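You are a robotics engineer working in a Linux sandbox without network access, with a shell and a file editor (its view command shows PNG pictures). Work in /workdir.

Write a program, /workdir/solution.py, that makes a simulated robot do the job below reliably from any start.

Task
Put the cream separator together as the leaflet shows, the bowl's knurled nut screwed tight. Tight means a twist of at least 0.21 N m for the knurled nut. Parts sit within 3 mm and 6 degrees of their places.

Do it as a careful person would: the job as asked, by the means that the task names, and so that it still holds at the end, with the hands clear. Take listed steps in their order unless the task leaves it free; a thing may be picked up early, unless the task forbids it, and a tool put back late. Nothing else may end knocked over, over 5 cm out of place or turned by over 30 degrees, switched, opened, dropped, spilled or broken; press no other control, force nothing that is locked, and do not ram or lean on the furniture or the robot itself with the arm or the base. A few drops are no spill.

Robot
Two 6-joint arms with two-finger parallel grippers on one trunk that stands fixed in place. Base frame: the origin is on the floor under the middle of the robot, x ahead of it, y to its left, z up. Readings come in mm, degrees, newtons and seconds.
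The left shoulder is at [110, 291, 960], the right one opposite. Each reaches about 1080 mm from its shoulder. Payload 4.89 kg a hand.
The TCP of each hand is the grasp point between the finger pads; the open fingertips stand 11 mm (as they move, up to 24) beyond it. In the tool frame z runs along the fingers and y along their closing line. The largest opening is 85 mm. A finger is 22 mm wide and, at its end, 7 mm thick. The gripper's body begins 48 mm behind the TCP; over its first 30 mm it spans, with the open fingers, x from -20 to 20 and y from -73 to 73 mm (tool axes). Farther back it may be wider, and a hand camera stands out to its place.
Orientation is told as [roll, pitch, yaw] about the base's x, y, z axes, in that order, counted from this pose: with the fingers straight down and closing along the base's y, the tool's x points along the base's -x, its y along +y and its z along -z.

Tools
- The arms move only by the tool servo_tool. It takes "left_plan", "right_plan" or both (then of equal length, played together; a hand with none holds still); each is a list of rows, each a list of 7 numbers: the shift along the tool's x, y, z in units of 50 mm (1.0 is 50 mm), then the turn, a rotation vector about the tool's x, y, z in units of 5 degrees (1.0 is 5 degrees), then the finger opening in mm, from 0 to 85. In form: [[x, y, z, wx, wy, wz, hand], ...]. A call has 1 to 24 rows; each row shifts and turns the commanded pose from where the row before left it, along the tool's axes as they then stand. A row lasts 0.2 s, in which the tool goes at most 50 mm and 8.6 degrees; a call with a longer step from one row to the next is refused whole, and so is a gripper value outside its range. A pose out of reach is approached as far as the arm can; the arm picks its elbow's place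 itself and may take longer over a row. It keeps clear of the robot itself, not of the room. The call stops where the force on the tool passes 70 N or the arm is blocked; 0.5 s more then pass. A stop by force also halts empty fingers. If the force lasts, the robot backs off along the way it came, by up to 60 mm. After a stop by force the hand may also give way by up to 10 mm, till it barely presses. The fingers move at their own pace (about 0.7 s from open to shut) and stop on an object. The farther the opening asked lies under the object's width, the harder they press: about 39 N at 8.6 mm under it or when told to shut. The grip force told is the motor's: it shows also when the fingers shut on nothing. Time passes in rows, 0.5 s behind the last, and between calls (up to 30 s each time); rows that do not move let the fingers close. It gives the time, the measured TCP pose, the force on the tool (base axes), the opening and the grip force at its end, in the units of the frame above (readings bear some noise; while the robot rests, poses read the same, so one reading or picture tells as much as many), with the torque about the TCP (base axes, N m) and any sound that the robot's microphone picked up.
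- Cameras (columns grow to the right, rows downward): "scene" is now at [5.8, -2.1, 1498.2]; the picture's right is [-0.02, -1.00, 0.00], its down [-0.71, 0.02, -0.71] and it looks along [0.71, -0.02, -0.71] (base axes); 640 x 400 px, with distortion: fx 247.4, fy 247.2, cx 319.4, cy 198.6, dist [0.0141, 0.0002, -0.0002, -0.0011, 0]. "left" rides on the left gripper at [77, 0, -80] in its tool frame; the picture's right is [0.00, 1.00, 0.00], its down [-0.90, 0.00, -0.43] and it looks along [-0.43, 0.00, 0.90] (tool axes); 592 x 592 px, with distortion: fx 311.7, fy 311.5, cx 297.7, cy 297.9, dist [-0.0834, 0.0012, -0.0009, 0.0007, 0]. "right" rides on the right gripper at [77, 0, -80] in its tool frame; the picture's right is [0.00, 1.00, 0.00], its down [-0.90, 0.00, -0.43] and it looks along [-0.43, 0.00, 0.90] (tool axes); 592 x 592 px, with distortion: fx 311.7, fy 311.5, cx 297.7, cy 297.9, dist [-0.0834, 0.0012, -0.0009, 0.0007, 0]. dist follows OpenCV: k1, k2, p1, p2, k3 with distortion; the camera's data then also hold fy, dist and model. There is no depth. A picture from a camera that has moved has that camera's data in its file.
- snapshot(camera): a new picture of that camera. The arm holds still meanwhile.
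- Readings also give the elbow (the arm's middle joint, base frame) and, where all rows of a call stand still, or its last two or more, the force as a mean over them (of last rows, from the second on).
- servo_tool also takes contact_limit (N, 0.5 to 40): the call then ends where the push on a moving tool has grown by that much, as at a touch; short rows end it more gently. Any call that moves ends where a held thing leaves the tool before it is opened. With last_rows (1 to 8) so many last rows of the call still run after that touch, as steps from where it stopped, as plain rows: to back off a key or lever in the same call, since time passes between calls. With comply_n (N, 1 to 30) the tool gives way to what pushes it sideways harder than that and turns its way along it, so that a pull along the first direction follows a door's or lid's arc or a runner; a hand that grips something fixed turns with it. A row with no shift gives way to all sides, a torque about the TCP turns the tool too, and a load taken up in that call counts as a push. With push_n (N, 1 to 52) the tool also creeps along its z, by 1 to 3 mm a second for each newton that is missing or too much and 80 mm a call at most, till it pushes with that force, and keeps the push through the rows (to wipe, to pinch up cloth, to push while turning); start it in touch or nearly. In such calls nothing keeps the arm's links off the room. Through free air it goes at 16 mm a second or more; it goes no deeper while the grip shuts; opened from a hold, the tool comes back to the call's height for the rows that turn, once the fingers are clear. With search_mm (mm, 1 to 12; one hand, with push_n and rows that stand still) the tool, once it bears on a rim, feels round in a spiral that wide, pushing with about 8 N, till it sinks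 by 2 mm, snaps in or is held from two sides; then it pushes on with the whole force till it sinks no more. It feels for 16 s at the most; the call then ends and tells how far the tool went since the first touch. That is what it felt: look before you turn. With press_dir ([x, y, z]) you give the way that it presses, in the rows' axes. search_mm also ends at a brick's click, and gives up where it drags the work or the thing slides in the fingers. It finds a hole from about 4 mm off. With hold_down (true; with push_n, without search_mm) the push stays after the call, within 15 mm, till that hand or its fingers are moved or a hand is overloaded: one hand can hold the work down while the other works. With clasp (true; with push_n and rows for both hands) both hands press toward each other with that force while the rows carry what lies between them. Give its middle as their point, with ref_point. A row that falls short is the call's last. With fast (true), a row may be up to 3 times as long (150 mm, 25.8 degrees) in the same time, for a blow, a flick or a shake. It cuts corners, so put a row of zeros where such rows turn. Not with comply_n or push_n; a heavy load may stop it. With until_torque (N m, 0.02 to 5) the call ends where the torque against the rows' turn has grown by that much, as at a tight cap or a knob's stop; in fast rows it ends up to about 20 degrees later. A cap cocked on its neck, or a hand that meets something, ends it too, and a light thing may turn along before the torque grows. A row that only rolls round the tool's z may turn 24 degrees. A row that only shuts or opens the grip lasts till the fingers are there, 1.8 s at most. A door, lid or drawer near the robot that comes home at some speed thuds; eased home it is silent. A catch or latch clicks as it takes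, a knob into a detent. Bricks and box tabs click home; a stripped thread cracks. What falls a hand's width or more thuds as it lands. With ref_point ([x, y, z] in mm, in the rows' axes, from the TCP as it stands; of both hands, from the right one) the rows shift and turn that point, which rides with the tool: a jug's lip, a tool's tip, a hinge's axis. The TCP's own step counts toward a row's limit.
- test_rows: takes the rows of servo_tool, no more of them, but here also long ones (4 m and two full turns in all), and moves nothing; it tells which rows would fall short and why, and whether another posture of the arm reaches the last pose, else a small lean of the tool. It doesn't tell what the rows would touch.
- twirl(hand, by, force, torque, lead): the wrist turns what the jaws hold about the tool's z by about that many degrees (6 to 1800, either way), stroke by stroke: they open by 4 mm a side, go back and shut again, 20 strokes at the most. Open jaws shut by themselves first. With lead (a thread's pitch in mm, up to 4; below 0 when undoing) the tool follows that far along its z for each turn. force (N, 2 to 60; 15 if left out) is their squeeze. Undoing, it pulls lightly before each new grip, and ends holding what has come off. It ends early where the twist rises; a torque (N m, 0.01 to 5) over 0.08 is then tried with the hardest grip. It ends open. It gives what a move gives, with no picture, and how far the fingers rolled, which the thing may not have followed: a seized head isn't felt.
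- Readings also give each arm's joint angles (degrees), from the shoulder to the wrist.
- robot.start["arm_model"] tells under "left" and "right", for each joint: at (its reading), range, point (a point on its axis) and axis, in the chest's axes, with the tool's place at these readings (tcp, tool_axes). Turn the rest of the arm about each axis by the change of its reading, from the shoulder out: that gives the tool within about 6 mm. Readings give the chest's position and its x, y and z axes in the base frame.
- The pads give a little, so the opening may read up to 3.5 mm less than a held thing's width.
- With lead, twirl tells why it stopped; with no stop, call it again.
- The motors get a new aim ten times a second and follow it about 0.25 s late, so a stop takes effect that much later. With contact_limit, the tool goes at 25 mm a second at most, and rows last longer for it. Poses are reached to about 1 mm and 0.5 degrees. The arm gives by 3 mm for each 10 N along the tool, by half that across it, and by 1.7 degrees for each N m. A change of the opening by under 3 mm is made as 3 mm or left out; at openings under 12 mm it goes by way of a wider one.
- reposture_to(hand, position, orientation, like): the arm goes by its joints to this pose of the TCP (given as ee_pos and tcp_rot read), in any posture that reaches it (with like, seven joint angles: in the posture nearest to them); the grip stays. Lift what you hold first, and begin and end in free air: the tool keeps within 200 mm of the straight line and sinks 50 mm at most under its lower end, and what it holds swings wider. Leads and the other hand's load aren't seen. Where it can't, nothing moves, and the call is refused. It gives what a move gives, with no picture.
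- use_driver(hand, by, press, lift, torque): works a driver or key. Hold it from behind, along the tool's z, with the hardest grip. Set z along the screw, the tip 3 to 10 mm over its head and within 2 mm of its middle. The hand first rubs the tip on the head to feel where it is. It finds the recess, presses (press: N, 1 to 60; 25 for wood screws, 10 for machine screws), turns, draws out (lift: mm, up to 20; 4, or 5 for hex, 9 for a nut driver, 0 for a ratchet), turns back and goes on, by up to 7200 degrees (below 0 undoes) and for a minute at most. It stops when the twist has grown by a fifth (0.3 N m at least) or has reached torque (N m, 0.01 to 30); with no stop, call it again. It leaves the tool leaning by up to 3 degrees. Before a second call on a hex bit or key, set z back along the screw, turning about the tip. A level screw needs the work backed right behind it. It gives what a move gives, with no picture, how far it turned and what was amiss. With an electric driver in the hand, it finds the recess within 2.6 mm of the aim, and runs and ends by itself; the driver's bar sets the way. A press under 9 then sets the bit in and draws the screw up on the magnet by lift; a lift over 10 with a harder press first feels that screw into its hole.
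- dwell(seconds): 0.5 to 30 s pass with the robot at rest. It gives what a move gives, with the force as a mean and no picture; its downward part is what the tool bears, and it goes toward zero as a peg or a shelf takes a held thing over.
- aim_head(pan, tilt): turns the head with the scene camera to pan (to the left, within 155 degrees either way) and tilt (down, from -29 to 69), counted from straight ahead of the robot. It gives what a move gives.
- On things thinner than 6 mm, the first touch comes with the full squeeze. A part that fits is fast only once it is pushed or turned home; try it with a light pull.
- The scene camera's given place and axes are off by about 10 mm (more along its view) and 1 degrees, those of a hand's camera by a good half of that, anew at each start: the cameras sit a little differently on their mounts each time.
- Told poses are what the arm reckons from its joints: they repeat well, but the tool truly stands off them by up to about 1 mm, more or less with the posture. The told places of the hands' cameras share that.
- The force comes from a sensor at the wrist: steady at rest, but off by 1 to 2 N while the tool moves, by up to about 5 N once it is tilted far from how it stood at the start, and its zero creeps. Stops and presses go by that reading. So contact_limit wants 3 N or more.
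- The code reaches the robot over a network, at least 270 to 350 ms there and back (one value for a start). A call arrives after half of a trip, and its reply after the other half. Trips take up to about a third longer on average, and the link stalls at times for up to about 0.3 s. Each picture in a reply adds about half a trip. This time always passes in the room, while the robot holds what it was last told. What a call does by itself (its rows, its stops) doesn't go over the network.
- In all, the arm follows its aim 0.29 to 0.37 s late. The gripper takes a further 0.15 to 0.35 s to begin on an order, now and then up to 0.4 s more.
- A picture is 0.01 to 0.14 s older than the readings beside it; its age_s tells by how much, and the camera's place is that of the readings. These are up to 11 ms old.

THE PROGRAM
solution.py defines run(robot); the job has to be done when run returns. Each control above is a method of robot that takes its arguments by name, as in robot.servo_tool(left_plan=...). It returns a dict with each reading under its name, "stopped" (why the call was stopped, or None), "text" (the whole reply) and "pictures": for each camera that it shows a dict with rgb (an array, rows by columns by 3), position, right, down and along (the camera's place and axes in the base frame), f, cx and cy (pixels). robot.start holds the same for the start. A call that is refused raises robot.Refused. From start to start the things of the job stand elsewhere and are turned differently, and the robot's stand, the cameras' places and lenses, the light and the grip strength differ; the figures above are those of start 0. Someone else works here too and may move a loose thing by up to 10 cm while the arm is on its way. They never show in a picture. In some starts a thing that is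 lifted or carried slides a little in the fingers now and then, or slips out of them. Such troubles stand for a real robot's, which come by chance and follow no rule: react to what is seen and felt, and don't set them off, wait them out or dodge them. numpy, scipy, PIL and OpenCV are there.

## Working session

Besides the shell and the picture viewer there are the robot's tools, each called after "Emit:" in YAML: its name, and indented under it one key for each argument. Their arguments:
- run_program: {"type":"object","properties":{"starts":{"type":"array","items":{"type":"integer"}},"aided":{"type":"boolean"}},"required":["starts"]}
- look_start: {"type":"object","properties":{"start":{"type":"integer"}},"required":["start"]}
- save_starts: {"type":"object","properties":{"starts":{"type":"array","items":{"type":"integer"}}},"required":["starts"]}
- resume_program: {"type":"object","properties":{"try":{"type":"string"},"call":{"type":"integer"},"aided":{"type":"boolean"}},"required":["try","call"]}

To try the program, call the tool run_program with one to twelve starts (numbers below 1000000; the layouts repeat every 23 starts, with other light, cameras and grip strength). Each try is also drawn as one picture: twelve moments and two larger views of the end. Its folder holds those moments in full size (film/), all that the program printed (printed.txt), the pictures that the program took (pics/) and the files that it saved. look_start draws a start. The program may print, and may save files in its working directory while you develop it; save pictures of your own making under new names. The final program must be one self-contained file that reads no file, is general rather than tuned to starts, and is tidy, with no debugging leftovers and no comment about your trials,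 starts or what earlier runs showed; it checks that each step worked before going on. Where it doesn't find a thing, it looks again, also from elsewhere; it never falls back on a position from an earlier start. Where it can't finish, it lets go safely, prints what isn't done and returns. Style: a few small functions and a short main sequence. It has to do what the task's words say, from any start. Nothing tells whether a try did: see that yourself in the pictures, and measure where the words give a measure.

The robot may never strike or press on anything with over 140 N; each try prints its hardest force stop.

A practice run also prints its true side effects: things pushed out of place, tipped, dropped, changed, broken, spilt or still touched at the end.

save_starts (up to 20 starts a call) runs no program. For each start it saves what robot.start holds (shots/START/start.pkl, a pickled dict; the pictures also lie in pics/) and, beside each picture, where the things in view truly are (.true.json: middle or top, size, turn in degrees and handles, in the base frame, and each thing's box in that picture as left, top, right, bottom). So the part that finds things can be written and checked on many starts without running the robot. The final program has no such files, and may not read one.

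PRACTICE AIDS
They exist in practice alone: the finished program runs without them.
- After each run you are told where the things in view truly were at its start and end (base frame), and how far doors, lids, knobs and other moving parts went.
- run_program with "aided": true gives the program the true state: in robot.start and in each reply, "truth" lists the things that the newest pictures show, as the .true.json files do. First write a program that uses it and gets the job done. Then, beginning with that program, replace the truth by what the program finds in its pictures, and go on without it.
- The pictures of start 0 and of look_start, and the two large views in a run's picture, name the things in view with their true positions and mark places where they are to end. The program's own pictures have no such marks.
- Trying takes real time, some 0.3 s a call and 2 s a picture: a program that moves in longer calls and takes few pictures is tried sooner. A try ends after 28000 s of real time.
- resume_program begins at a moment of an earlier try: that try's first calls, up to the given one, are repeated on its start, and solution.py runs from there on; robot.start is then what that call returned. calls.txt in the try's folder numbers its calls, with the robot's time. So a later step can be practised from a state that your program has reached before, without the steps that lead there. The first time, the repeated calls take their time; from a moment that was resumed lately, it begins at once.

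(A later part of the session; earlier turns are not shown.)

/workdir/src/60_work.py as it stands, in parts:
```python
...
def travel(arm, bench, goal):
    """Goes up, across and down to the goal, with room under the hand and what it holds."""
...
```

Emit:
run_program:
  starts: [1,2,3,5,6,7,8,10,12,15,18,19]

```text
start 1: the program ran to its end; ended at 1055 s after 387 calls; force stops 0; side effects: none; picture: runs/021_start1/film.png
truly, at the start (base frame, mm): bowl base middle [702.0, 619.0, 781.0], turned -9.0 degrees; rubber seal middle [808.0, 358.0, 766.0], turned -92.0 degrees; cone disc middle [635.0, 279.0, 771.0], turned -92.0 degrees; cone disc middle [638.0, 364.0, 771.0], turned -92.0 degrees; cone disc middle [641.0, 449.0, 771.0], turned -92.0 degrees; cone disc middle [720.0, 276.0, 771.0], turned -92.0 degrees; cone disc middle [723.0, 361.0, 771.0], turned -92.0 degrees; cone disc middle [726.0, 446.0, 771.0], turned -92.0 degrees; necked top disc middle [805.0, 273.0, 778.0], turned -92.0 degrees; bowl hood middle [817.0, 624.0, 768.0], turned -49.0 degrees; skim milk spout middle [680.0, -79.0, 777.0], turned -69.0 degrees; cream spout middle [991.0, -115.0, 765.0], turned -3.0 degrees; float chamber middle [635.0, -322.0, 763.0], turned -139.0 degrees; float middle [1015.0, 16.0, 756.0], turned 162.0 degrees; milk tank middle [870.0, -352.0, 791.0], turned 106.0 degrees; tap peg middle [655.0, 518.0, 747.0], turned -115.0 degrees
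truly, at the end (base frame, mm): skim milk spout middle [751.0, 140.0, 854.0], turned -91.0 degrees; cream spout middle [751.0, 60.0, 898.0], turned -89.0 degrees; float chamber middle [750.0, 100.0, 939.0], turned -109.0 degrees; milk tank middle [749.0, 101.0, 1002.0], turned 156.0 degrees; tap peg middle [750.0, 101.0, 1027.0], turned 89.0 degrees
The separator is put together.

start 2: the program ran to its end; ended at 1245 s after 446 calls; force stops 0; side effects: none; picture: runs/021_start2/film.png
truly, at the start (base frame, mm): bowl base middle [695.0, 500.0, 781.0], turned 25.0 degrees; rubber seal middle [914.0, 243.0, 766.0], turned -87.0 degrees; cone disc middle [748.0, 150.0, 771.0], turned -87.0 degrees; cone disc middle [744.0, 235.0, 771.0], turned -87.0 degrees; cone disc middle [740.0, 319.0, 771.0], turned -87.0 degrees; cone disc middle [833.0, 154.0, 771.0], turned -87.0 degrees; cone disc middle [829.0, 239.0, 771.0], turned -87.0 degrees; cone disc middle [825.0, 323.0, 771.0], turned -87.0 degrees; necked top disc middle [918.0, 158.0, 778.0], turned -87.0 degrees; bowl hood middle [902.0, 488.0, 768.0], turned -129.0 degrees; skim milk spout middle [642.0, -224.0, 777.0], turned -73.0 degrees; cream spout middle [903.0, -239.0, 765.0], turned 170.0 degrees; float chamber middle [759.0, -468.0, 763.0], turned 80.0 degrees; float middle [879.0, -90.0, 756.0], turned -96.0 degrees; milk tank middle [973.0, -536.0, 791.0], turned 22.0 degrees; tap peg middle [622.0, 442.0, 747.0], turned -96.0 degrees
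truly, at the end (base frame, mm): skim milk spout middle [753.0, -8.0, 854.0], turned -95.0 degrees; cream spout middle [751.0, -88.0, 898.0], turned -89.0 degrees; float chamber middle [750.0, -48.0, 939.0], turned 105.0 degrees; milk tank middle [749.0, -48.0, 1002.0], turned 42.0 degrees; tap peg middle [749.0, -48.0, 1027.0], turned 90.0 degrees
Mishap: the hand did not get through
Mishap: the cream spout does not sit right
Mishap: the hand did not get through
The separator is put together.

start 3: the program ran to its end; ended at 1196 s after 458 calls; force stops 0; side effects: none; picture: runs/021_start3/film.png
truly, at the start (base frame, mm): bowl base middle [754.0, 482.0, 781.0], turned 123.0 degrees; rubber seal middle [866.0, 248.0, 766.0], turned -86.0 degrees; cone disc middle [702.0, 152.0, 771.0], turned -86.0 degrees; cone disc middle [697.0, 237.0, 771.0], turned -86.0 degrees; cone disc middle [691.0, 322.0, 771.0], turned -86.0 degrees; cone disc middle [787.0, 158.0, 771.0], turned -86.0 degrees; cone disc middle [781.0, 243.0, 771.0], turned -86.0 degrees; cone disc middle [776.0, 328.0, 771.0], turned -86.0 degrees; necked top disc middle [872.0, 163.0, 778.0], turned -86.0 degrees; bowl hood middle [953.0, 454.0, 768.0], turned 93.0 degrees; skim milk spout middle [778.0, -230.0, 777.0], turned -134.0 degrees; cream spout middle [1112.0, -263.0, 765.0], turned 0.0 degrees; float chamber middle [751.0, -508.0, 763.0], turned 169.0 degrees; float middle [958.0, 81.0, 756.0], turned -82.0 degrees; milk tank middle [994.0, -556.0, 791.0], turned -81.0 degrees; tap peg middle [946.0, 277.0, 747.0], turned 25.0 degrees
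truly, at the end (base frame, mm): skim milk spout middle [799.0, -10.0, 854.0], turned -90.0 degrees; cream spout middle [799.0, -91.0, 898.0], turned -88.0 degrees; float chamber middle [798.0, -51.0, 939.0], turned -152.0 degrees; milk tank middle [799.0, -51.0, 1002.0], turned -61.0 degrees; tap peg middle [798.0, -51.0, 1027.0], turned 90.0 degrees
Mishap: the cream spout is not seen in the hand
Mishap: the cream spout does not sit right
The separator is put together.

start 5: the program ran to its end; ended at 1190 s after 406 calls; force stops 0; side effects: none; picture: runs/021_start5/film.png
truly, at the start (base frame, mm): bowl base middle [792.0, 430.0, 781.0], turned 87.0 degrees; rubber seal middle [829.0, 206.0, 766.0], turned -87.0 degrees; cone disc middle [663.0, 113.0, 771.0], turned -87.0 degrees; cone disc middle [659.0, 198.0, 771.0], turned -87.0 degrees; cone disc middle [655.0, 282.0, 771.0], turned -87.0 degrees; cone disc middle [748.0, 117.0, 771.0], turned -87.0 degrees; cone disc middle [744.0, 202.0, 771.0], turned -87.0 degrees; cone disc middle [740.0, 287.0, 771.0], turned -87.0 degrees; necked top disc middle [833.0, 121.0, 778.0], turned -87.0 degrees; bowl hood middle [670.0, 422.0, 768.0], turned 83.0 degrees; skim milk spout middle [670.0, -293.0, 777.0], turned 89.0 degrees; cream spout middle [912.0, -281.0, 765.0], turned 54.0 degrees; float chamber middle [760.0, -486.0, 763.0], turned 83.0 degrees; float middle [956.0, -93.0, 756.0], turned 26.0 degrees; milk tank middle [971.0, -536.0, 791.0], turned -156.0 degrees; tap peg middle [888.0, 40.0, 747.0], turned -45.0 degrees
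truly, at the end (base frame, mm): skim milk spout middle [751.0, -11.0, 854.0], turned -91.0 degrees; cream spout middle [750.0, -90.0, 898.0], turned -90.0 degrees; float chamber middle [751.0, -51.0, 939.0], turned 122.0 degrees; milk tank middle [751.0, -51.0, 1002.0], turned -133.0 degrees; tap peg middle [751.0, -51.0, 1027.0], turned 90.0 degrees
Mishap: the cream spout is not in the hand
The separator is put together.

start 6: the program ran to its end; ended at 1654 s after 496 calls; force stops 0; side effects: none; picture: runs/021_start6/film.png
truly, at the start (base frame, mm): bowl base middle [707.0, 531.0, 781.0], turned -3.0 degrees; rubber seal middle [858.0, 230.0, 766.0], turned -92.0 degrees; cone disc middle [686.0, 150.0, 771.0], turned -92.0 degrees; cone disc middle [689.0, 235.0, 771.0], turned -92.0 degrees; cone disc middle [691.0, 320.0, 771.0], turned -92.0 degrees; cone disc middle [771.0, 147.0, 771.0], turned -92.0 degrees; cone disc middle [773.0, 232.0, 771.0], turned -92.0 degrees; cone disc middle [776.0, 317.0, 771.0], turned -92.0 degrees; necked top disc middle [856.0, 145.0, 778.0], turned -92.0 degrees; bowl hood middle [956.0, 472.0, 768.0], turned -173.0 degrees; skim milk spout middle [661.0, -235.0, 777.0], turned 94.0 degrees; cream spout middle [854.0, -268.0, 765.0], turned -106.0 degrees; float chamber middle [684.0, -526.0, 763.0], turned 77.0 degrees; float middle [637.0, 26.0, 756.0], turned -152.0 degrees; milk tank middle [875.0, -497.0, 791.0], turned 179.0 degrees; tap peg middle [625.0, 336.0, 750.0], turned 17.0 degrees
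truly, at the end (base frame, mm): bowl base middle [750.0, 0.0, 874.0], turned -76.0 degrees; rubber seal middle [751.0, 1.0, 845.0], turned -113.0 degrees; cone disc middle [680.0, 98.0, 754.0], turned 110.0 degrees; cone disc middle [750.0, 0.0, 862.0], turned -102.0 degrees; cone disc middle [750.0, 0.0, 868.0], turned -110.0 degrees; cone disc middle [751.0, 0.0, 856.0], turned -104.0 degrees; cone disc middle [750.0, 0.0, 859.0], turned -110.0 degrees; cone disc middle [750.0, 0.0, 865.0], turned -111.0 degrees; necked top disc middle [856.0, 145.0, 778.0], turned -92.0 degrees; bowl hood middle [956.0, 472.0, 768.0], turned -173.0 degrees; skim milk spout middle [661.0, -235.0, 777.0], turned 94.0 degrees; cream spout middle [854.0, -268.0, 765.0], turned -106.0 degrees; float chamber middle [684.0, -526.0, 763.0], turned 77.0 degrees; float middle [637.0, 26.0, 756.0], turned -152.0 degrees; milk tank middle [875.0, -497.0, 791.0], turned 179.0 degrees; tap peg middle [625.0, 336.0, 750.0], turned 17.0 degrees
Mishap: the hand did not get through
Mishap: the cone disc is not to be found
Mishap: the cone disc is not to be found
Mishap: the cone disc is not to be found
Mishap: the cone disc is not to be found
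Mishap: the cone disc is not to be found
Mishap: the cone disc is not to be found
Mishap: the cone disc is not to be found
Stopped, as trying again did not help. Not done: fit the cone disc, fit the necked top disc, fit the bowl hood, fit the knurled nut, tighten the nut, get the cream spout within reach, get the float chamber within reach, get the float within reach, get the milk tank within reach, get the tap peg within reach, fit the skim milk spout, fit the cream spout, fit the float chamber, fit the float, fit the milk tank, fit the tap peg

start 7: the program ran to its end; ended at 1323 s after 442 calls; force stops 0; side effects: none; picture: runs/021_start7/film.png
truly, at the start (base frame, mm): bowl base middle [807.0, 556.0, 781.0], turned 12.0 degrees; rubber seal middle [866.0, 325.0, 766.0], turned -91.0 degrees; cone disc middle [695.0, 241.0, 771.0], turned -91.0 degrees; cone disc middle [696.0, 326.0, 771.0], turned -91.0 degrees; cone disc middle [697.0, 411.0, 771.0], turned -91.0 degrees; cone disc middle [780.0, 240.0, 771.0], turned -91.0 degrees; cone disc middle [781.0, 325.0, 771.0], turned -91.0 degrees; cone disc middle [782.0, 410.0, 771.0], turned -91.0 degrees; necked top disc middle [865.0, 240.0, 778.0], turned -91.0 degrees; bowl hood middle [976.0, 524.0, 768.0], turned 146.0 degrees; skim milk spout middle [717.0, -224.0, 777.0], turned 86.0 degrees; cream spout middle [880.0, -171.0, 765.0], turned -99.0 degrees; float chamber middle [840.0, -463.0, 763.0], turned -134.0 degrees; float middle [719.0, 153.0, 756.0], turned 99.0 degrees; milk tank middle [1095.0, -342.0, 791.0], turned -96.0 degrees; tap peg middle [985.0, 228.0, 747.0], turned 9.0 degrees
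truly, at the end (base frame, mm): skim milk spout middle [798.0, 90.0, 854.0], turned -87.0 degrees; cream spout middle [801.0, 11.0, 898.0], turned -90.0 degrees; float chamber middle [801.0, 50.0, 939.0], turned -104.0 degrees; milk tank middle [801.0, 49.0, 1002.0], turned -123.0 degrees; tap peg middle [800.0, 50.0, 1027.0], turned 90.0 degrees
Mishap: the nut does not come tight
Mishap: the hand did not get through
The separator is put together.

start 8: the program ran to its end; ended at 1068 s after 406 calls; force stops 0; side effects: none; picture: runs/021_start8/film.png
truly, at the start (base frame, mm): bowl base middle [673.0, 370.0, 781.0], turned 43.0 degrees; rubber seal middle [825.0, 155.0, 766.0], turned -94.0 degrees; cone disc middle [650.0, 81.0, 771.0], turned -94.0 degrees; cone disc middle [655.0, 166.0, 771.0], turned -94.0 degrees; cone disc middle [661.0, 251.0, 771.0], turned -94.0 degrees; cone disc middle [735.0, 76.0, 771.0], turned -94.0 degrees; cone disc middle [740.0, 161.0, 771.0], turned -94.0 degrees; cone disc middle [746.0, 246.0, 771.0], turned -94.0 degrees; necked top disc middle [820.0, 71.0, 778.0], turned -94.0 degrees; bowl hood middle [783.0, 450.0, 768.0], turned 110.0 degrees; skim milk spout middle [672.0, -362.0, 777.0], turned 82.0 degrees; cream spout middle [940.0, -280.0, 765.0], turned -158.0 degrees; float chamber middle [726.0, -580.0, 763.0], turned 43.0 degrees; float middle [620.0, -154.0, 756.0], turned -11.0 degrees; milk tank middle [978.0, -519.0, 791.0], turned 83.0 degrees; tap peg middle [908.0, 289.0, 747.0], turned 20.0 degrees
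truly, at the end (base frame, mm): skim milk spout middle [750.0, -60.0, 854.0], turned -91.0 degrees; cream spout middle [749.0, -139.0, 898.0], turned -92.0 degrees; float chamber middle [750.0, -100.0, 939.0], turned 74.0 degrees; milk tank middle [750.0, -99.0, 1002.0], turned 133.0 degrees; tap peg middle [750.0, -100.0, 1027.0], turned 90.0 degrees
The separator is put together.

start 10: the program did not end by itself; ended at 84 s after 35 calls; force stops 0; side effects: none; picture: runs/021_start10/film.png
truly, at the start (base frame, mm): bowl base middle [679.0, 465.0, 781.0], turned 148.0 degrees; rubber seal middle [864.0, 271.0, 766.0], turned -89.0 degrees; cone disc middle [696.0, 183.0, 771.0], turned -89.0 degrees; cone disc middle [694.0, 268.0, 771.0], turned -89.0 degrees; cone disc middle [692.0, 353.0, 771.0], turned -89.0 degrees; cone disc middle [781.0, 185.0, 771.0], turned -89.0 degrees; cone disc middle [779.0, 270.0, 771.0], turned -89.0 degrees; cone disc middle [777.0, 355.0, 771.0], turned -89.0 degrees; necked top disc middle [866.0, 186.0, 778.0], turned -89.0 degrees; bowl hood middle [808.0, 512.0, 768.0], turned -127.0 degrees; skim milk spout middle [711.0, -225.0, 777.0], turned 86.0 degrees; cream spout middle [873.0, -238.0, 765.0], turned -108.0 degrees; float chamber middle [792.0, -458.0, 763.0], turned 113.0 degrees; float middle [944.0, -48.0, 756.0], turned -48.0 degrees; milk tank middle [1093.0, -449.0, 791.0], turned 10.0 degrees; tap peg middle [898.0, 524.0, 747.0], turned -47.0 degrees
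truly, at the end (base frame, mm): bowl base middle [679.0, 465.0, 781.0], turned 148.0 degrees; rubber seal middle [864.0, 271.0, 766.0], turned -89.0 degrees; cone disc middle [696.0, 183.0, 771.0], turned -89.0 degrees; cone disc middle [694.0, 268.0, 771.0], turned -89.0 degrees; cone disc middle [692.0, 353.0, 771.0], turned -89.0 degrees; cone disc middle [781.0, 185.0, 771.0], turned -89.0 degrees; cone disc middle [779.0, 270.0, 771.0], turned -89.0 degrees; cone disc middle [777.0, 355.0, 771.0], turned -89.0 degrees; necked top disc middle [866.0, 186.0, 778.0], turned -89.0 degrees; bowl hood middle [808.0, 512.0, 768.0], turned -127.0 degrees; skim milk spout middle [711.0, -225.0, 777.0], turned 86.0 degrees; cream spout middle [873.0, -238.0, 765.0], turned -108.0 degrees; float chamber middle [792.0, -458.0, 763.0], turned 113.0 degrees; float middle [944.0, -48.0, 756.0], turned -48.0 degrees; milk tank middle [1093.0, -449.0, 791.0], turned 10.0 degrees; tap peg middle [898.0, 524.0, 747.0], turned -47.0 degrees

start 12: the program ran to its end; ended at 1082 s after 389 calls; force stops 0; side effects: none; picture: runs/021_start12/film.png
truly, at the start (base frame, mm): bowl base middle [776.0, 463.0, 781.0], turned -166.0 degrees; rubber seal middle [902.0, 164.0, 766.0], turned -91.0 degrees; cone disc middle [730.0, 83.0, 771.0], turned -91.0 degrees; cone disc middle [732.0, 168.0, 771.0], turned -91.0 degrees; cone disc middle [734.0, 253.0, 771.0], turned -91.0 degrees; cone disc middle [815.0, 81.0, 771.0], turned -91.0 degrees; cone disc middle [817.0, 166.0, 771.0], turned -91.0 degrees; cone disc middle [819.0, 251.0, 771.0], turned -91.0 degrees; necked top disc middle [900.0, 79.0, 778.0], turned -91.0 degrees; bowl hood middle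 [933.0, 358.0, 768.0], turned 13.0 degrees; skim milk spout middle [685.0, -298.0, 777.0], turned -92.0 degrees; cream spout middle [867.0, -336.0, 765.0], turned -100.0 degrees; float chamber middle [802.0, -581.0, 763.0], turned -117.0 degrees; float middle [979.0, -59.0, 756.0], turned -157.0 degrees; milk tank middle [1020.0, -578.0, 791.0], turned -79.0 degrees; tap peg middle [776.0, 351.0, 747.0], turned -67.0 degrees
truly, at the end (base frame, mm): skim milk spout middle [801.0, -60.0, 854.0], turned -91.0 degrees; cream spout middle [798.0, -140.0, 898.0], turned -94.0 degrees; float chamber middle [801.0, -100.0, 939.0], turned -82.0 degrees; milk tank middle [800.0, -99.0, 1002.0], turned -77.0 degrees; tap peg middle [800.0, -99.0, 1027.0], turned 90.0 degrees
The separator is put together.

start 15: the program ran to its end; ended at 1320 s after 427 calls; force stops 0; side effects: none; picture: runs/021_start15/film.png
truly, at the start (base frame, mm): bowl base middle [833.0, 539.0, 781.0], turned 32.0 degrees; rubber seal middle [810.0, 312.0, 766.0], turned -85.0 degrees; cone disc middle [648.0, 212.0, 771.0], turned -85.0 degrees; cone disc middle [640.0, 297.0, 771.0], turned -85.0 degrees; cone disc middle [633.0, 381.0, 771.0], turned -85.0 degrees; cone disc middle [733.0, 220.0, 771.0], turned -85.0 degrees; cone disc middle [725.0, 304.0, 771.0], turned -85.0 degrees; cone disc middle [717.0, 389.0, 771.0], turned -85.0 degrees; necked top disc middle [818.0, 227.0, 778.0], turned -85.0 degrees; bowl hood middle [911.0, 319.0, 768.0], turned 0.0 degrees; skim milk spout middle [675.0, -190.0, 777.0], turned 90.0 degrees; cream spout middle [899.0, -195.0, 765.0], turned -105.0 degrees; float chamber middle [647.0, -460.0, 763.0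], turned 88.0 degrees; float middle [924.0, 26.0, 756.0], turned -135.0 degrees; milk tank middle [850.0, -450.0, 791.0], turned -157.0 degrees; tap peg middle [817.0, 149.0, 749.0], turned -110.0 degrees
truly, at the end (base frame, mm): bowl base middle [750.0, 50.0, 874.0], turned -17.0 degrees; bowl hood middle [749.0, 49.0, 875.0], turned -16.0 degrees; skim milk spout middle [749.0, 90.0, 854.0], turned -89.0 degrees; cream spout middle [748.0, 11.0, 898.0], turned -92.0 degrees; float chamber middle [749.0, 50.0, 939.0], turned 118.0 degrees; float middle [749.0, 48.0, 943.0], turned -155.0 degrees; milk tank middle [850.0, -450.0, 791.0], turned -157.0 degrees; tap peg middle [805.0, -230.0, 747.0], turned -3.0 degrees; knurled nut middle [750.0, 50.0, 910.0], turned 99.0 degrees
Mishap: the nut does not come tight
Mishap: the float does not sit right
Mishap: there is no way to take the float
Mishap: there is no way to take the float
Mishap: there is no way to take the float
Mishap: there is no way to take the float
Mishap: there is no way to take the float
Mishap: there is no way to take the float
Stopped, as trying again did not help. Not done: fit the float, fit the milk tank, fit the tap peg

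start 18: the program ran to its end; ended at 1361 s after 511 calls; force stops 0; side effects: none; picture: runs/021_start18/film.png
truly, at the start (base frame, mm): bowl base middle [882.0, 496.0, 781.0], turned 2.0 degrees; rubber seal middle [861.0, 293.0, 766.0], turned -84.0 degrees; cone disc middle [700.0, 192.0, 771.0], turned -84.0 degrees; cone disc middle [692.0, 277.0, 771.0], turned -84.0 degrees; cone disc middle [683.0, 361.0, 771.0], turned -84.0 degrees; cone disc middle [784.0, 201.0, 771.0], turned -84.0 degrees; cone disc middle [776.0, 285.0, 771.0], turned -84.0 degrees; cone disc middle [768.0, 370.0, 771.0], turned -84.0 degrees; necked top disc middle [869.0, 209.0, 778.0], turned -84.0 degrees; bowl hood middle [705.0, 573.0, 768.0], turned -170.0 degrees; skim milk spout middle [750.0, -247.0, 777.0], turned 68.0 degrees; cream spout middle [951.0, -200.0, 765.0], turned -83.0 degrees; float chamber middle [771.0, -487.0, 763.0], turned 15.0 degrees; float middle [677.0, 85.0, 756.0], turned 55.0 degrees; milk tank middle [980.0, -497.0, 791.0], turned 75.0 degrees; tap peg middle [968.0, 367.0, 747.0], turned -15.0 degrees
truly, at the end (base frame, mm): skim milk spout middle [801.0, 38.0, 854.0], turned -90.0 degrees; cream spout middle [802.0, -41.0, 898.0], turned -89.0 degrees; float chamber middle [800.0, -1.0, 939.0], turned 54.0 degrees; milk tank middle [800.0, -2.0, 1002.0], turned 105.0 degrees; tap peg middle [969.0, 365.0, 747.0], turned -12.0 degrees
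Mishap: the hand did not get through
Mishap: the hand did not get through
Mishap: the hand did not get through
Mishap: the hand did not get through
Mishap: the hand did not get through
Mishap: the tap peg did not come up
Mishap: the hand did not get through
Stopped, as trying again did not help. Not done: fit the tap peg

start 19: the program ran to its end; ended at 1083 s after 325 calls; force stops 0; side effects: none; picture: runs/021_start19/film.png
truly, at the start (base frame, mm): bowl base middle [662.0, 490.0, 781.0], turned -93.0 degrees; rubber seal middle [802.0, 245.0, 766.0], turned -88.0 degrees; cone disc middle [636.0, 153.0, 771.0], turned -88.0 degrees; cone disc middle [632.0, 238.0, 771.0], turned -88.0 degrees; cone disc middle [629.0, 323.0, 771.0], turned -88.0 degrees; cone disc middle [721.0, 156.0, 771.0], turned -88.0 degrees; cone disc middle [717.0, 241.0, 771.0], turned -88.0 degrees; cone disc middle [714.0, 326.0, 771.0], turned -88.0 degrees; necked top disc middle [806.0, 160.0, 778.0], turned -88.0 degrees; bowl hood middle [855.0, 520.0, 768.0], turned -166.0 degrees; skim milk spout middle [661.0, -237.0, 777.0], turned 94.0 degrees; cream spout middle [848.0, -208.0, 765.0], turned -88.0 degrees; float chamber middle [682.0, -470.0, 763.0], turned 102.0 degrees; float middle [968.0, -208.0, 756.0], turned -127.0 degrees; milk tank middle [940.0, -522.0, 791.0], turned 101.0 degrees; tap peg middle [655.0, 554.0, 747.0], turned 146.0 degrees
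truly, at the end (base frame, mm): bowl base middle [660.0, 221.0, 771.0], turned 40.0 degrees; rubber seal middle [802.0, 245.0, 766.0], turned -88.0 degrees; cone disc middle [636.0, 153.0, 771.0], turned -88.0 degrees; cone disc middle [629.0, 238.0, 776.0], turned -89.0 degrees; cone disc middle [629.0, 323.0, 771.0], turned -88.0 degrees; cone disc middle [721.0, 156.0, 771.0], turned -88.0 degrees; cone disc middle [718.0, 241.0, 771.0], turned -85.0 degrees; cone disc middle [714.0, 326.0, 771.0], turned -88.0 degrees; necked top disc middle [806.0, 160.0, 778.0], turned -88.0 degrees; bowl hood middle [855.0, 520.0, 768.0], turned -166.0 degrees; skim milk spout middle [661.0, -237.0, 777.0], turned 94.0 degrees; cream spout middle [848.0, -208.0, 765.0], turned -88.0 degrees; float chamber middle [682.0, -470.0, 763.0], turned 102.0 degrees; float middle [968.0, -208.0, 756.0], turned -127.0 degrees; milk tank middle [940.0, -522.0, 791.0], turned 101.0 degrees; tap peg middle [655.0, 554.0, 747.0], turned 146.0 degrees
Mishap: the hand did not get through
Mishap: the bowl base is not to be found
Mishap: the bowl base is not to be found
Mishap: the bowl base is not to be found
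Mishap: the bowl base is not to be found
Mishap: the bowl base is not to be found
Mishap: the bowl base is not to be found
Stopped, as trying again did not help. Not done: fit the bowl base, fit the rubber seal, fit the cone disc, fit the cone disc, fit the cone disc, fit the cone disc, fit the cone disc, fit the cone disc, fit the necked top disc, fit the bowl hood, fit the knurled nut, tighten the nut, get the cream spout within reach, get the float chamber within reach, get the float within reach, get the milk tank within reach, get the tap peg within reach, fit the skim milk spout, fit the cream spout, fit the float chamber, fit the float, fit the milk tank, fit the tap peg
```

```bash
cd /workdir
for s in 2 5 6 7 18 19; do echo "--- $s"; grep -B3 '^MISHAP' runs/021_start$s/log.txt | grep -E 'stopped|leant|MISHAP the [^c]|sound|heard' | grep -v 'not to be found' | sed -E 's/ F\[[^]]*\] M\[[^]]*\]//' | cut -c1-330 | head -16; done; tail -3 runs/021_start10/log.txt | cut -c1-200; cat runs/021_start10/printed.txt | tail -3
```

```text
--- 2
  #278 servo r t832.6 [890.7, -234.0, 997.1] [0.0, 0.2, 28.1] w0.0 g19.7  stopped in row 10 (right hand): the held thing left the tool; the commanded pose is now the measured one ['heard: thud']
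MISHAP the hand did not get through
  #355 servo r t1030.9 [754.1, -246.5, 982.7] [0.0, 0.3, 15.7] w46.8 g0.1  stopped in row 11 (right hand): the held thing left the tool; the commanded pose is now the measured one ['heard: thud']
MISHAP the hand did not get through
--- 5
--- 6
  #96 servo r t255.3 [743.8, 12.7, 960.9] [0.0, 0.2, 30.9] w44.0 g0.1  stopped in row 10 (right hand): the held thing left the tool; the commanded pose is now the measured one ['heard: thud']
MISHAP the hand did not get through
--- 7
MISHAP the nut does not come tight
MISHAP the hand did not get through
--- 18
MISHAP the hand did not get through
MISHAP the hand did not get through
MISHAP the hand did not get through
MISHAP the hand did not get through
MISHAP the hand did not get through
  #470 servo l t1261.1 [956.5, 307.0, 795.7] [0.2, 35.1, -102.1] w26.0 g0.0  stopped in row 7 (left hand): the held thing left the tool; the commanded pose is now the measured one 
MISHAP the tap peg did not come up
MISHAP the hand did not get through
--- 19
  #45 servo l t138.8 [711.1, 222.3, 948.1] [-0.1, 0.7, -12.0] w5.9 g0.0  stopped in row 12 (left hand): the held thing left the tool; the commanded pose is now the measured one 
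MISHAP the hand did not get through
  #34 servo r t78.9 [803.4, -2.8, 989.5] [0.0, -0.1, 29.2] F[1.2, -0.2, -0.3] M[0.03, 0.17, 0.0] w85.2 g0.1   
  #35 servo r t83.7 [499.8, -480.9, 1100.1] [0.1, -0.1, -0.1] F[0.7, 0.1, 0.4] M[-0.02, 0.13, 0.0] w85.2 g0.1   
  stock milk tank [1093.22 -446.63  791.4 ] 0.78
```

```bash
cd /workdir && f() { sed -E 's/ F\[[^]]*\] M\[[^]]*\]//; s/; the commanded pose.*one//; s/\{.contact_limit.: /{c/' | cut -c1-${1:-190}; }; for s in 2 5 6 19; do echo "--- $s"; grep -B9 -m2 -E '^MISHAP the (hand|cream spout is not in)' runs/021_start$s/log.txt | grep -v snap | f; done; echo 7; grep -B4 -m1 '^MISHAP the hand' runs/021_start7/log.txt | f; echo 18; grep -B5 -m1 '^MISHAP the hand' runs/021_start18/log.txt | f 300
```

```text
--- 2
spot cream spout [ 942.67 -246.69  740.  ] [-0.45 -0.26  0.  ] 0.89 0.95 0.85
  pipe cream spout 170.2 -> 169.3 0.28
  #273 servo r t820.7 [943.6, -306.7, 842.0] [-0.1, 0.1, 0.2] w16.8 g0.1   
  #274 servo r t824.2 [942.8, -306.6, 799.5] [-0.1, 0.1, 0.2] w16.8 g0.2 {c5}  
  #275 servo r t826.2 [942.8, -306.6, 799.6] [0.0, 0.1, 0.2] w3.2 g20.5   
  #276 servo r t828.8 [942.9, -306.5, 829.8] [-0.1, 0.1, 0.2] w3.2 g20.6   
hold cream spout [ 1.03 -1.56  0.19] [-0.58 -0.48 -0.49] 0.64 0.93 0.5
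  #278 servo r t832.6 [890.7, -234.0, 997.1] [0.0, 0.2, 28.1] w0.0 g19.7  stopped in row 10 (right hand): the held thing left the tool ['heard: thud']
MISHAP the hand did not get through
--
spot float chamber [ 758.92 -468.54  740.  ] [0.06 0.31 0.  ] 0.93 1.0 1.0
  #350 servo r t1018.2 [759.0, -468.0, 834.1] [-0.1, -0.1, 0.0] w76.0 g0.0   
  #351 servo r t1022.2 [758.6, -468.8, 779.0] [-0.1, -0.1, 0.0] w76.0 g0.1 {c5}  
  #352 servo r t1024.5 [758.6, -468.8, 779.2] [0.0, -0.1, 0.0] w59.2 g25.1   
  #353 servo r t1026.9 [758.8, -468.6, 809.5] [-0.1, -0.1, 0.0] w59.2 g25.1   
hold float chamber [-0.11 -0.01  0.04] [ 0.01  0.05 -0.  ] 0.87 1.0 0.6
  #355 servo r t1030.9 [754.1, -246.5, 982.7] [0.0, 0.3, 15.7] w46.8 g0.1  stopped in row 11 (right hand): the held thing left the tool ['heard: thud']
MISHAP the hand did not get through
--- 5
plan cream spout right 13.40008252692055 [ 0.  0. -0.] -> -130.17176099516314 [0. 0. 0.] [749.21 -50.07 873.1 ] 10
  #295 servo r t896.2 [875.3, -253.0, 841.8] [0.4, 0.1, 14.0] w85.2 g0.1   
spot cream spout [ 888.38 -312.86  740.  ] [ 0.11 -0.58  0.  ] 0.89 0.96 0.89
  pipe cream spout 53.4 -> 54.1 0.92
  #297 servo r t900.3 [875.3, -252.9, 842.0] [0.4, 0.1, 13.8] w16.8 g0.0   
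  #298 servo r t903.9 [873.8, -254.6, 798.7] [-0.1, 0.3, 13.8] w16.8 g0.1 {c5}  
  #299 servo r t906.2 [873.7, -254.6, 798.9] [-0.2, -0.2, 13.8] w0.0 g29.5   
  #300 servo r t908.8 [873.7, -254.6, 828.8] [-0.2, -0.2, 13.8] w0.0 g29.0   
MISHAP the cream spout is not in the hand
--- 6
spot cone disc [685.85 149.71 762.  ] [0.1  0.03 0.  ] 0.89 0.83 1.0
  #91 servo r t241.6 [686.0, 149.6, 827.0] [0.1, 0.1, 40.0] w68.0 g0.0   
  #92 servo r t245.5 [685.9, 149.6, 778.1] [0.1, 0.1, 40.0] w68.0 g0.0 {c5}  
  #93 servo r t247.9 [686.0, 149.6, 778.5] [-0.1, -0.2, 40.0] w55.6 g36.3   
  #94 servo r t250.6 [686.0, 149.5, 808.6] [-0.1, -0.1, 40.0] w55.6 g36.9   
hold cone disc [0.35 0.4  0.  ] [ 0.14 -0.52 -0.  ] 0.81 1.0 0.7
  #96 servo r t255.3 [743.8, 12.7, 960.9] [0.0, 0.2, 30.9] w44.0 g0.1  stopped in row 10 (right hand): the held thing left the tool ['heard: thud']
MISHAP the hand did not get through
--- 19
  #38 servo l t123.2 [661.3, 488.9, 874.7] [-0.2, 0.1, 10.1] w38.0 g0.0   
  #39 servo l t127.3 [662.4, 490.1, 812.6] [-0.2, 0.1, 10.1] w38.0 g0.1 {c5}  
  #40 servo l t128.7 [662.3, 489.0, 811.3] [0.3, 0.1, 10.1] w38.0 g0.0 {c8}  
  #41 servo l t130.2 [662.4, 489.9, 812.4] [-0.2, 0.1, 9.6] w38.0 g0.0 {c8}  
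  #42 servo l t132.4 [662.4, 489.7, 812.3] [-0.1, 0.1, 9.7] w17.5 g41.3   
  #43 servo l t134.8 [661.9, 489.5, 842.1] [-0.1, 0.1, 9.7] w17.5 g42.0   
hold bowl base [ 0.41  0.12 -0.25] [ 0.28 -1.32  0.  ] 0.85 1.0 0.61
  #45 servo l t138.8 [711.1, 222.3, 948.1] [-0.1, 0.7, -12.0] w5.9 g0.0  stopped in row 12 (left hand): the held thing left the tool 
MISHAP the hand did not get through
7
  #299 servo l t937.7 [978.1, 268.0, 797.1] [-0.2, 15.0, 98.5] w12.0 g23.7   
  #300 snap left
hold tap peg [-0.28  0.08 -0.17] [-0.51 -0.   -0.18] 0.9 0.82 0.73
  #301 servo l t942.3 [919.8, 393.8, 910.8] [-0.4, 14.8, 49.5] w12.0 g23.6   
MISHAP the hand did not get through
18
  #368 servo l t1026.0 [953.8, 310.5, 795.5] [0.1, 34.8, -104.4] w38.0 g30.9   
  #369 snap left
hold tap peg [-0.08  0.65 -0.29] [0.18 0.02 0.05] 0.82 0.7 0.88
  #370 servo l t1030.4 [856.7, 311.6, 1192.8] [0.2, 32.7, -102.0] w38.0 g30.8   
  #371 servo l t1033.7 [761.8, 372.2, 1116.1] [29.2, -3.1, -82.5] w38.0 g31.0   
MISHAP the hand did not get through
```

```bash
cd /workdir && grep -E '^plan tap' runs/021_start7/log.txt runs/021_start18/log.txt | cut -c1-200 | head -5; grep -E '#30[1-4] ' runs/021_start7/log.txt | cut -c1-400; grep -E '#37[0-3] ' runs/021_start18/log.txt | cut -c1-400; head -c 600 runs/021_start7/calls.txt; grep -E '^\s*30[12]\b' runs/021_start7/calls.txt | cut -c1-600; for s in 7 15; do grep -E '^nut|twirl' runs/021_start$s/log.txt | sed -E 's/ F\[[^]]*\]//; s/\{.*\}//' | cut -c1-230 | head -22; done
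```

```text
runs/021_start7/log.txt:plan tap peg left 99.01839531688144 [ 0. 15.  0.] -> -4.749308226692506e-07 [-0. 15. -0.] [909.99 520.   746.06] 29
runs/021_start7/log.txt:plan tap peg left 99.1986645751877 [ 0. 15. -0.] -> -1.383614679717482e-06 [-0. 15. -0.] [909.99 520.   746.06] 29
runs/021_start7/log.txt:plan tap peg left 179.7313347513711 [-0. 35. -0.] -> 0.23071406141862383 [ -0.   -54.41  -0.  ] [800.98  49.07 967.  ] 25
runs/021_start18/log.txt:plan tap peg left -104.95742338885775 [ 0. 35. -0.] -> -0.36408554792208747 [ -0.   -54.41  -0.  ] [800.52  -0.24 967.  ] 20
runs/021_start18/log.txt:plan tap peg left -104.25989232817338 [ 0. 35. -0.] -> -0.3640875863913351 [  0.   -54.41   0.  ] [800.52  -0.24 967.  ] 20
  #301 servo l t942.3 [919.8, 393.8, 910.8] [-0.4, 14.8, 49.5] F[-0.3, -0.2, -0.9] M[0.04, -0.05, 0.0] w12.0 g23.6   
  #302 servo l t948.3 [978.8, 267.8, 796.5] [-0.1, 14.5, 98.4] F[-0.8, 0.1, -1.1] M[-0.03, -0.12, 0.03] w12.0 g23.8   
  #303 snap left
  #304 servo l t954.4 [978.2, 267.0, 767.5] [-0.6, 14.6, 98.8] F[-0.5, -0.3, 0.0] M[-0.02, -0.07, 0.04] w12.0 g24.3 {'contact_limit': 3} stopped in row 20 (left hand): the force on the tool changed by as much as was asked; the commanded pose now l 
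  #370 servo l t1030.4 [856.7, 311.6, 1192.8] [0.2, 32.7, -102.0] F[-1.4, -1.1, -0.7] M[0.14, -0.18, -0.11] w38.0 g30.8   
  #371 servo l t1033.7 [761.8, 372.2, 1116.1] [29.2, -3.1, -82.5] F[0.1, -1.5, 0.0] M[0.18, -0.02, 0.11] w38.0 g31.0   
  #372 servo l t1039.4 [956.2, 310.9, 796.9] [0.6, 34.8, -103.9] F[-1.6, -1.1, -0.2] M[0.1, -0.21, -0.1] w38.0 g30.5   
  #373 snap left
1 3.6 s servo_tool
2 5.8 s servo_tool
3 6.2 s snapshot
4 8.6 s servo_tool
5 9.0 s snapshot
6 11.7 s servo_tool
7 12.1 s snapshot
8 15.2 s servo_tool
9 15.6 s snapshot
10 19.0 s servo_tool
11 19.5 s snapshot
12 24.0 s servo_tool
13 24.4 s snapshot
14 28.9 s servo_tool
15 29.2 s snapshot
16 33.8 s servo_tool
17 34.1 s snapshot
18 41.5 s servo_tool
19 46.4 s servo_tool
20 48.6 s servo_tool
21 49.1 s snapshot
22 51.8 s servo_tool
23 52.1 s snapshot
24 55.2 s servo_tool
25 55.6 s snapshot
26 59.2 s servo_tool
27 59.6 s snapshot
28 64.2 s servo_tool
29 64.6 s snapshot
30 69.1 s servo_tool
31 69.5 s 301 942.3 s servo_tool
302 948.3 s servo_tool
nut [799.66  49.39 913.  ] [-0.38 -0.5   0.  ] 0.78 False
  #243 twirl l t675.7 [799.5, 49.6, 935.9] [0.3, 0.5, -147.1] M[0.08, 0.01, 0.01] w47.1 g0.0   ['fingers rolled: 840.0', 'strokes: 6']
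nut [799.41  49.49 910.1 ] [-0.55  0.36 -0.  ] 0.7 False
  #248 twirl l t742.7 [799.6, 49.2, 936.7] [-1.0, -0.1, -145.9] M[0.1, 0.01, 0.0] w47.1 g0.1   ['fingers rolled: 840.0', 'strokes: 6']
nut [799.39  49.4  906.69] [0.83 0.8  0.  ] 0.72 False
  #251 twirl l t784.8 [798.4, 51.3, 941.6] [-0.4, -0.1, 13.3] M[0.09, 0.01, 0.0] w0.0 g19.1  the grip shut on nothing ['fingers rolled: 320.0', 'strokes: 3']
nut [799.66  49.39 915.  ] [0. 0. 0.] 0 False
  #257 twirl l t796.7 [799.4, 49.8, 941.9] [0.0, 0.0, -26.7] M[0.07, 0.03, 0.01] w0.0 g18.0  the grip shut on nothing ['fingers rolled: 0.0', 'strokes: 0']
nut [799.66  49.39 915.  ] [0. 0. 0.] 0 False
  #260 twirl l t803.9 [799.8, 50.5, 941.8] [0.0, -0.2, -26.8] M[0.11, -0.05, 0.01] w0.0 g18.5  the jaws are shut, and hold nothing ['fingers rolled: 0.0', 'strokes: 0']
nut [799.66  49.39 915.  ] [0. 0. 0.] 0 False
  #264 twirl l t812.4 [799.9, 50.2, 941.6] [-0.1, 0.1, -26.5] M[0.1, 0.03, 0.01] w0.0 g19.1  the jaws are shut, and hold nothing ['fingers rolled: 0.0', 'strokes: 0']
nut [799.66  49.39 915.  ] [0. 0. 0.] 0 False
  #267 twirl l t818.7 [800.0, 50.4, 941.4] [-0.1, -0.1, -26.5] M[0.1, 0.05, 0.02] w0.0 g18.7  the jaws are shut, and hold nothing ['fingers rolled: 0.0', 'strokes: 0']
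nut [799.45  49.03 915.8 ] [ 0.11  0.56 -0.  ] 0.5 False
  #271 twirl l t826.4 [799.4, 48.4, 942.3] [0.4, 0.1, -27.0] M[0.11, 0.0, 0.01] w0.0 g19.5  the jaws are shut, and hold nothing ['fingers rolled: 0.0', 'strokes: 0']
nut [799.77  49.62 904.79] [ 1.69  3.3  -0.  ] 0.63 False
  #287 twirl l t897.3 [799.7, 50.0, 930.9] [0.1, 0.1, -37.8] M[0.11, -0.03, 0.0] w48.1 g0.1  the twist at the wrist rose to the torque asked for ['fingers rolled: 159.0', 'strokes: 4']
nut [799.72  49.71 904.21] [-0.29 -0.52 -0.  ] 0.65 True
nut [749.51  48.92 913.69] [-0.17 -0.46 -0.  ] 0.86 False
  #241 twirl l t609.5 [749.6, 48.7, 936.6] [-0.8, -0.6, -148.7] M[0.11, 0.18, -0.01] w47.2 g0.0   ['fingers rolled: 840.0', 'strokes: 6']
nut [749.95  49.23 916.57] [-0.33 -0.29 -0.  ] 0.17 False
  #244 twirl l t669.8 [749.9, 49.2, 936.9] [-0.6, -0.2, -148.5] M[0.2, 0.19, -0.01] w47.2 g0.0   ['fingers rolled: 840.0', 'strokes: 6']
nut [749.4   48.98 913.26] [ 1.28 -0.68  0.  ] 0.17 False
  #247 twirl l t677.2 [749.6, 48.9, 942.9] [-0.2, 0.0, -28.1] M[0.17, 0.2, -0.01] w0.0 g21.5  the grip shut on nothing ['fingers rolled: 0.0', 'strokes: 0']
nut [749.51  48.92 915.69] [0. 0. 0.] 0 False
  #251 twirl l t682.8 [749.7, 49.5, 942.9] [0.0, -0.1, -28.1] M[0.17, 0.05, -0.02] w0.0 g23.6  the grip shut on nothing ['fingers rolled: 0.0', 'strokes: 0']
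nut [749.51  48.92 915.69] [0. 0. 0.] 0 False
  #255 twirl l t689.6 [750.1, 49.6, 943.0] [-0.1, -0.1, -28.1] M[0.18, 0.19, -0.02] w0.0 g23.0  the jaws are shut, and hold nothing ['fingers rolled: 0.0', 'strokes: 0']
nut [749.18  49.17 910.7 ] [ 0.42 -0.47 -0.  ] 0.44 False
  #259 twirl l t696.4 [749.1, 49.4, 942.9] [-0.1, -0.2, -28.1] M[0.16, 0.26, 0.0] w0.0 g24.1  the jaws are shut, and hold nothing ['fingers rolled: 0.0', 'strokes: 0']
nut [749.51  48.92 915.69] [0. 0. 0.] 0 False
  #265 twirl l t705.6 [750.0, 50.2, 943.1] [-0.3, 0.1, -28.5] M[0.23, 0.26, 0.0] w0.0 g24.1  the jaws are shut, and hold nothing ['fingers rolled: 0.0', 'strokes: 0']
nut [749.51  48.92 915.69] [0. 0. 0.] 0 False
  #270 twirl l t732.2 [750.4, 48.7, 942.4] [-0.2, 0.7, -108.5] M[0.11, 0.15, 0.01] w0.0 g24.3  the grip shut on nothing ['fingers rolled: 99.0', 'strokes: 2']
nut [749.52  48.92 906.55] [-0.51  0.22  0.  ] 0.76 False
  #287 twirl l t809.5 [749.7, 49.1, 932.4] [0.0, 0.2, -38.6] M[0.18, 0.21, -0.01] w47.2 g0.1  the twist at the wrist rose to the torque asked for ['fingers rolled: 344.0', 'strokes: 5']
nut [749.56  49.   904.98] [-1.11 -0.01 -0.  ] 0.68 True
```

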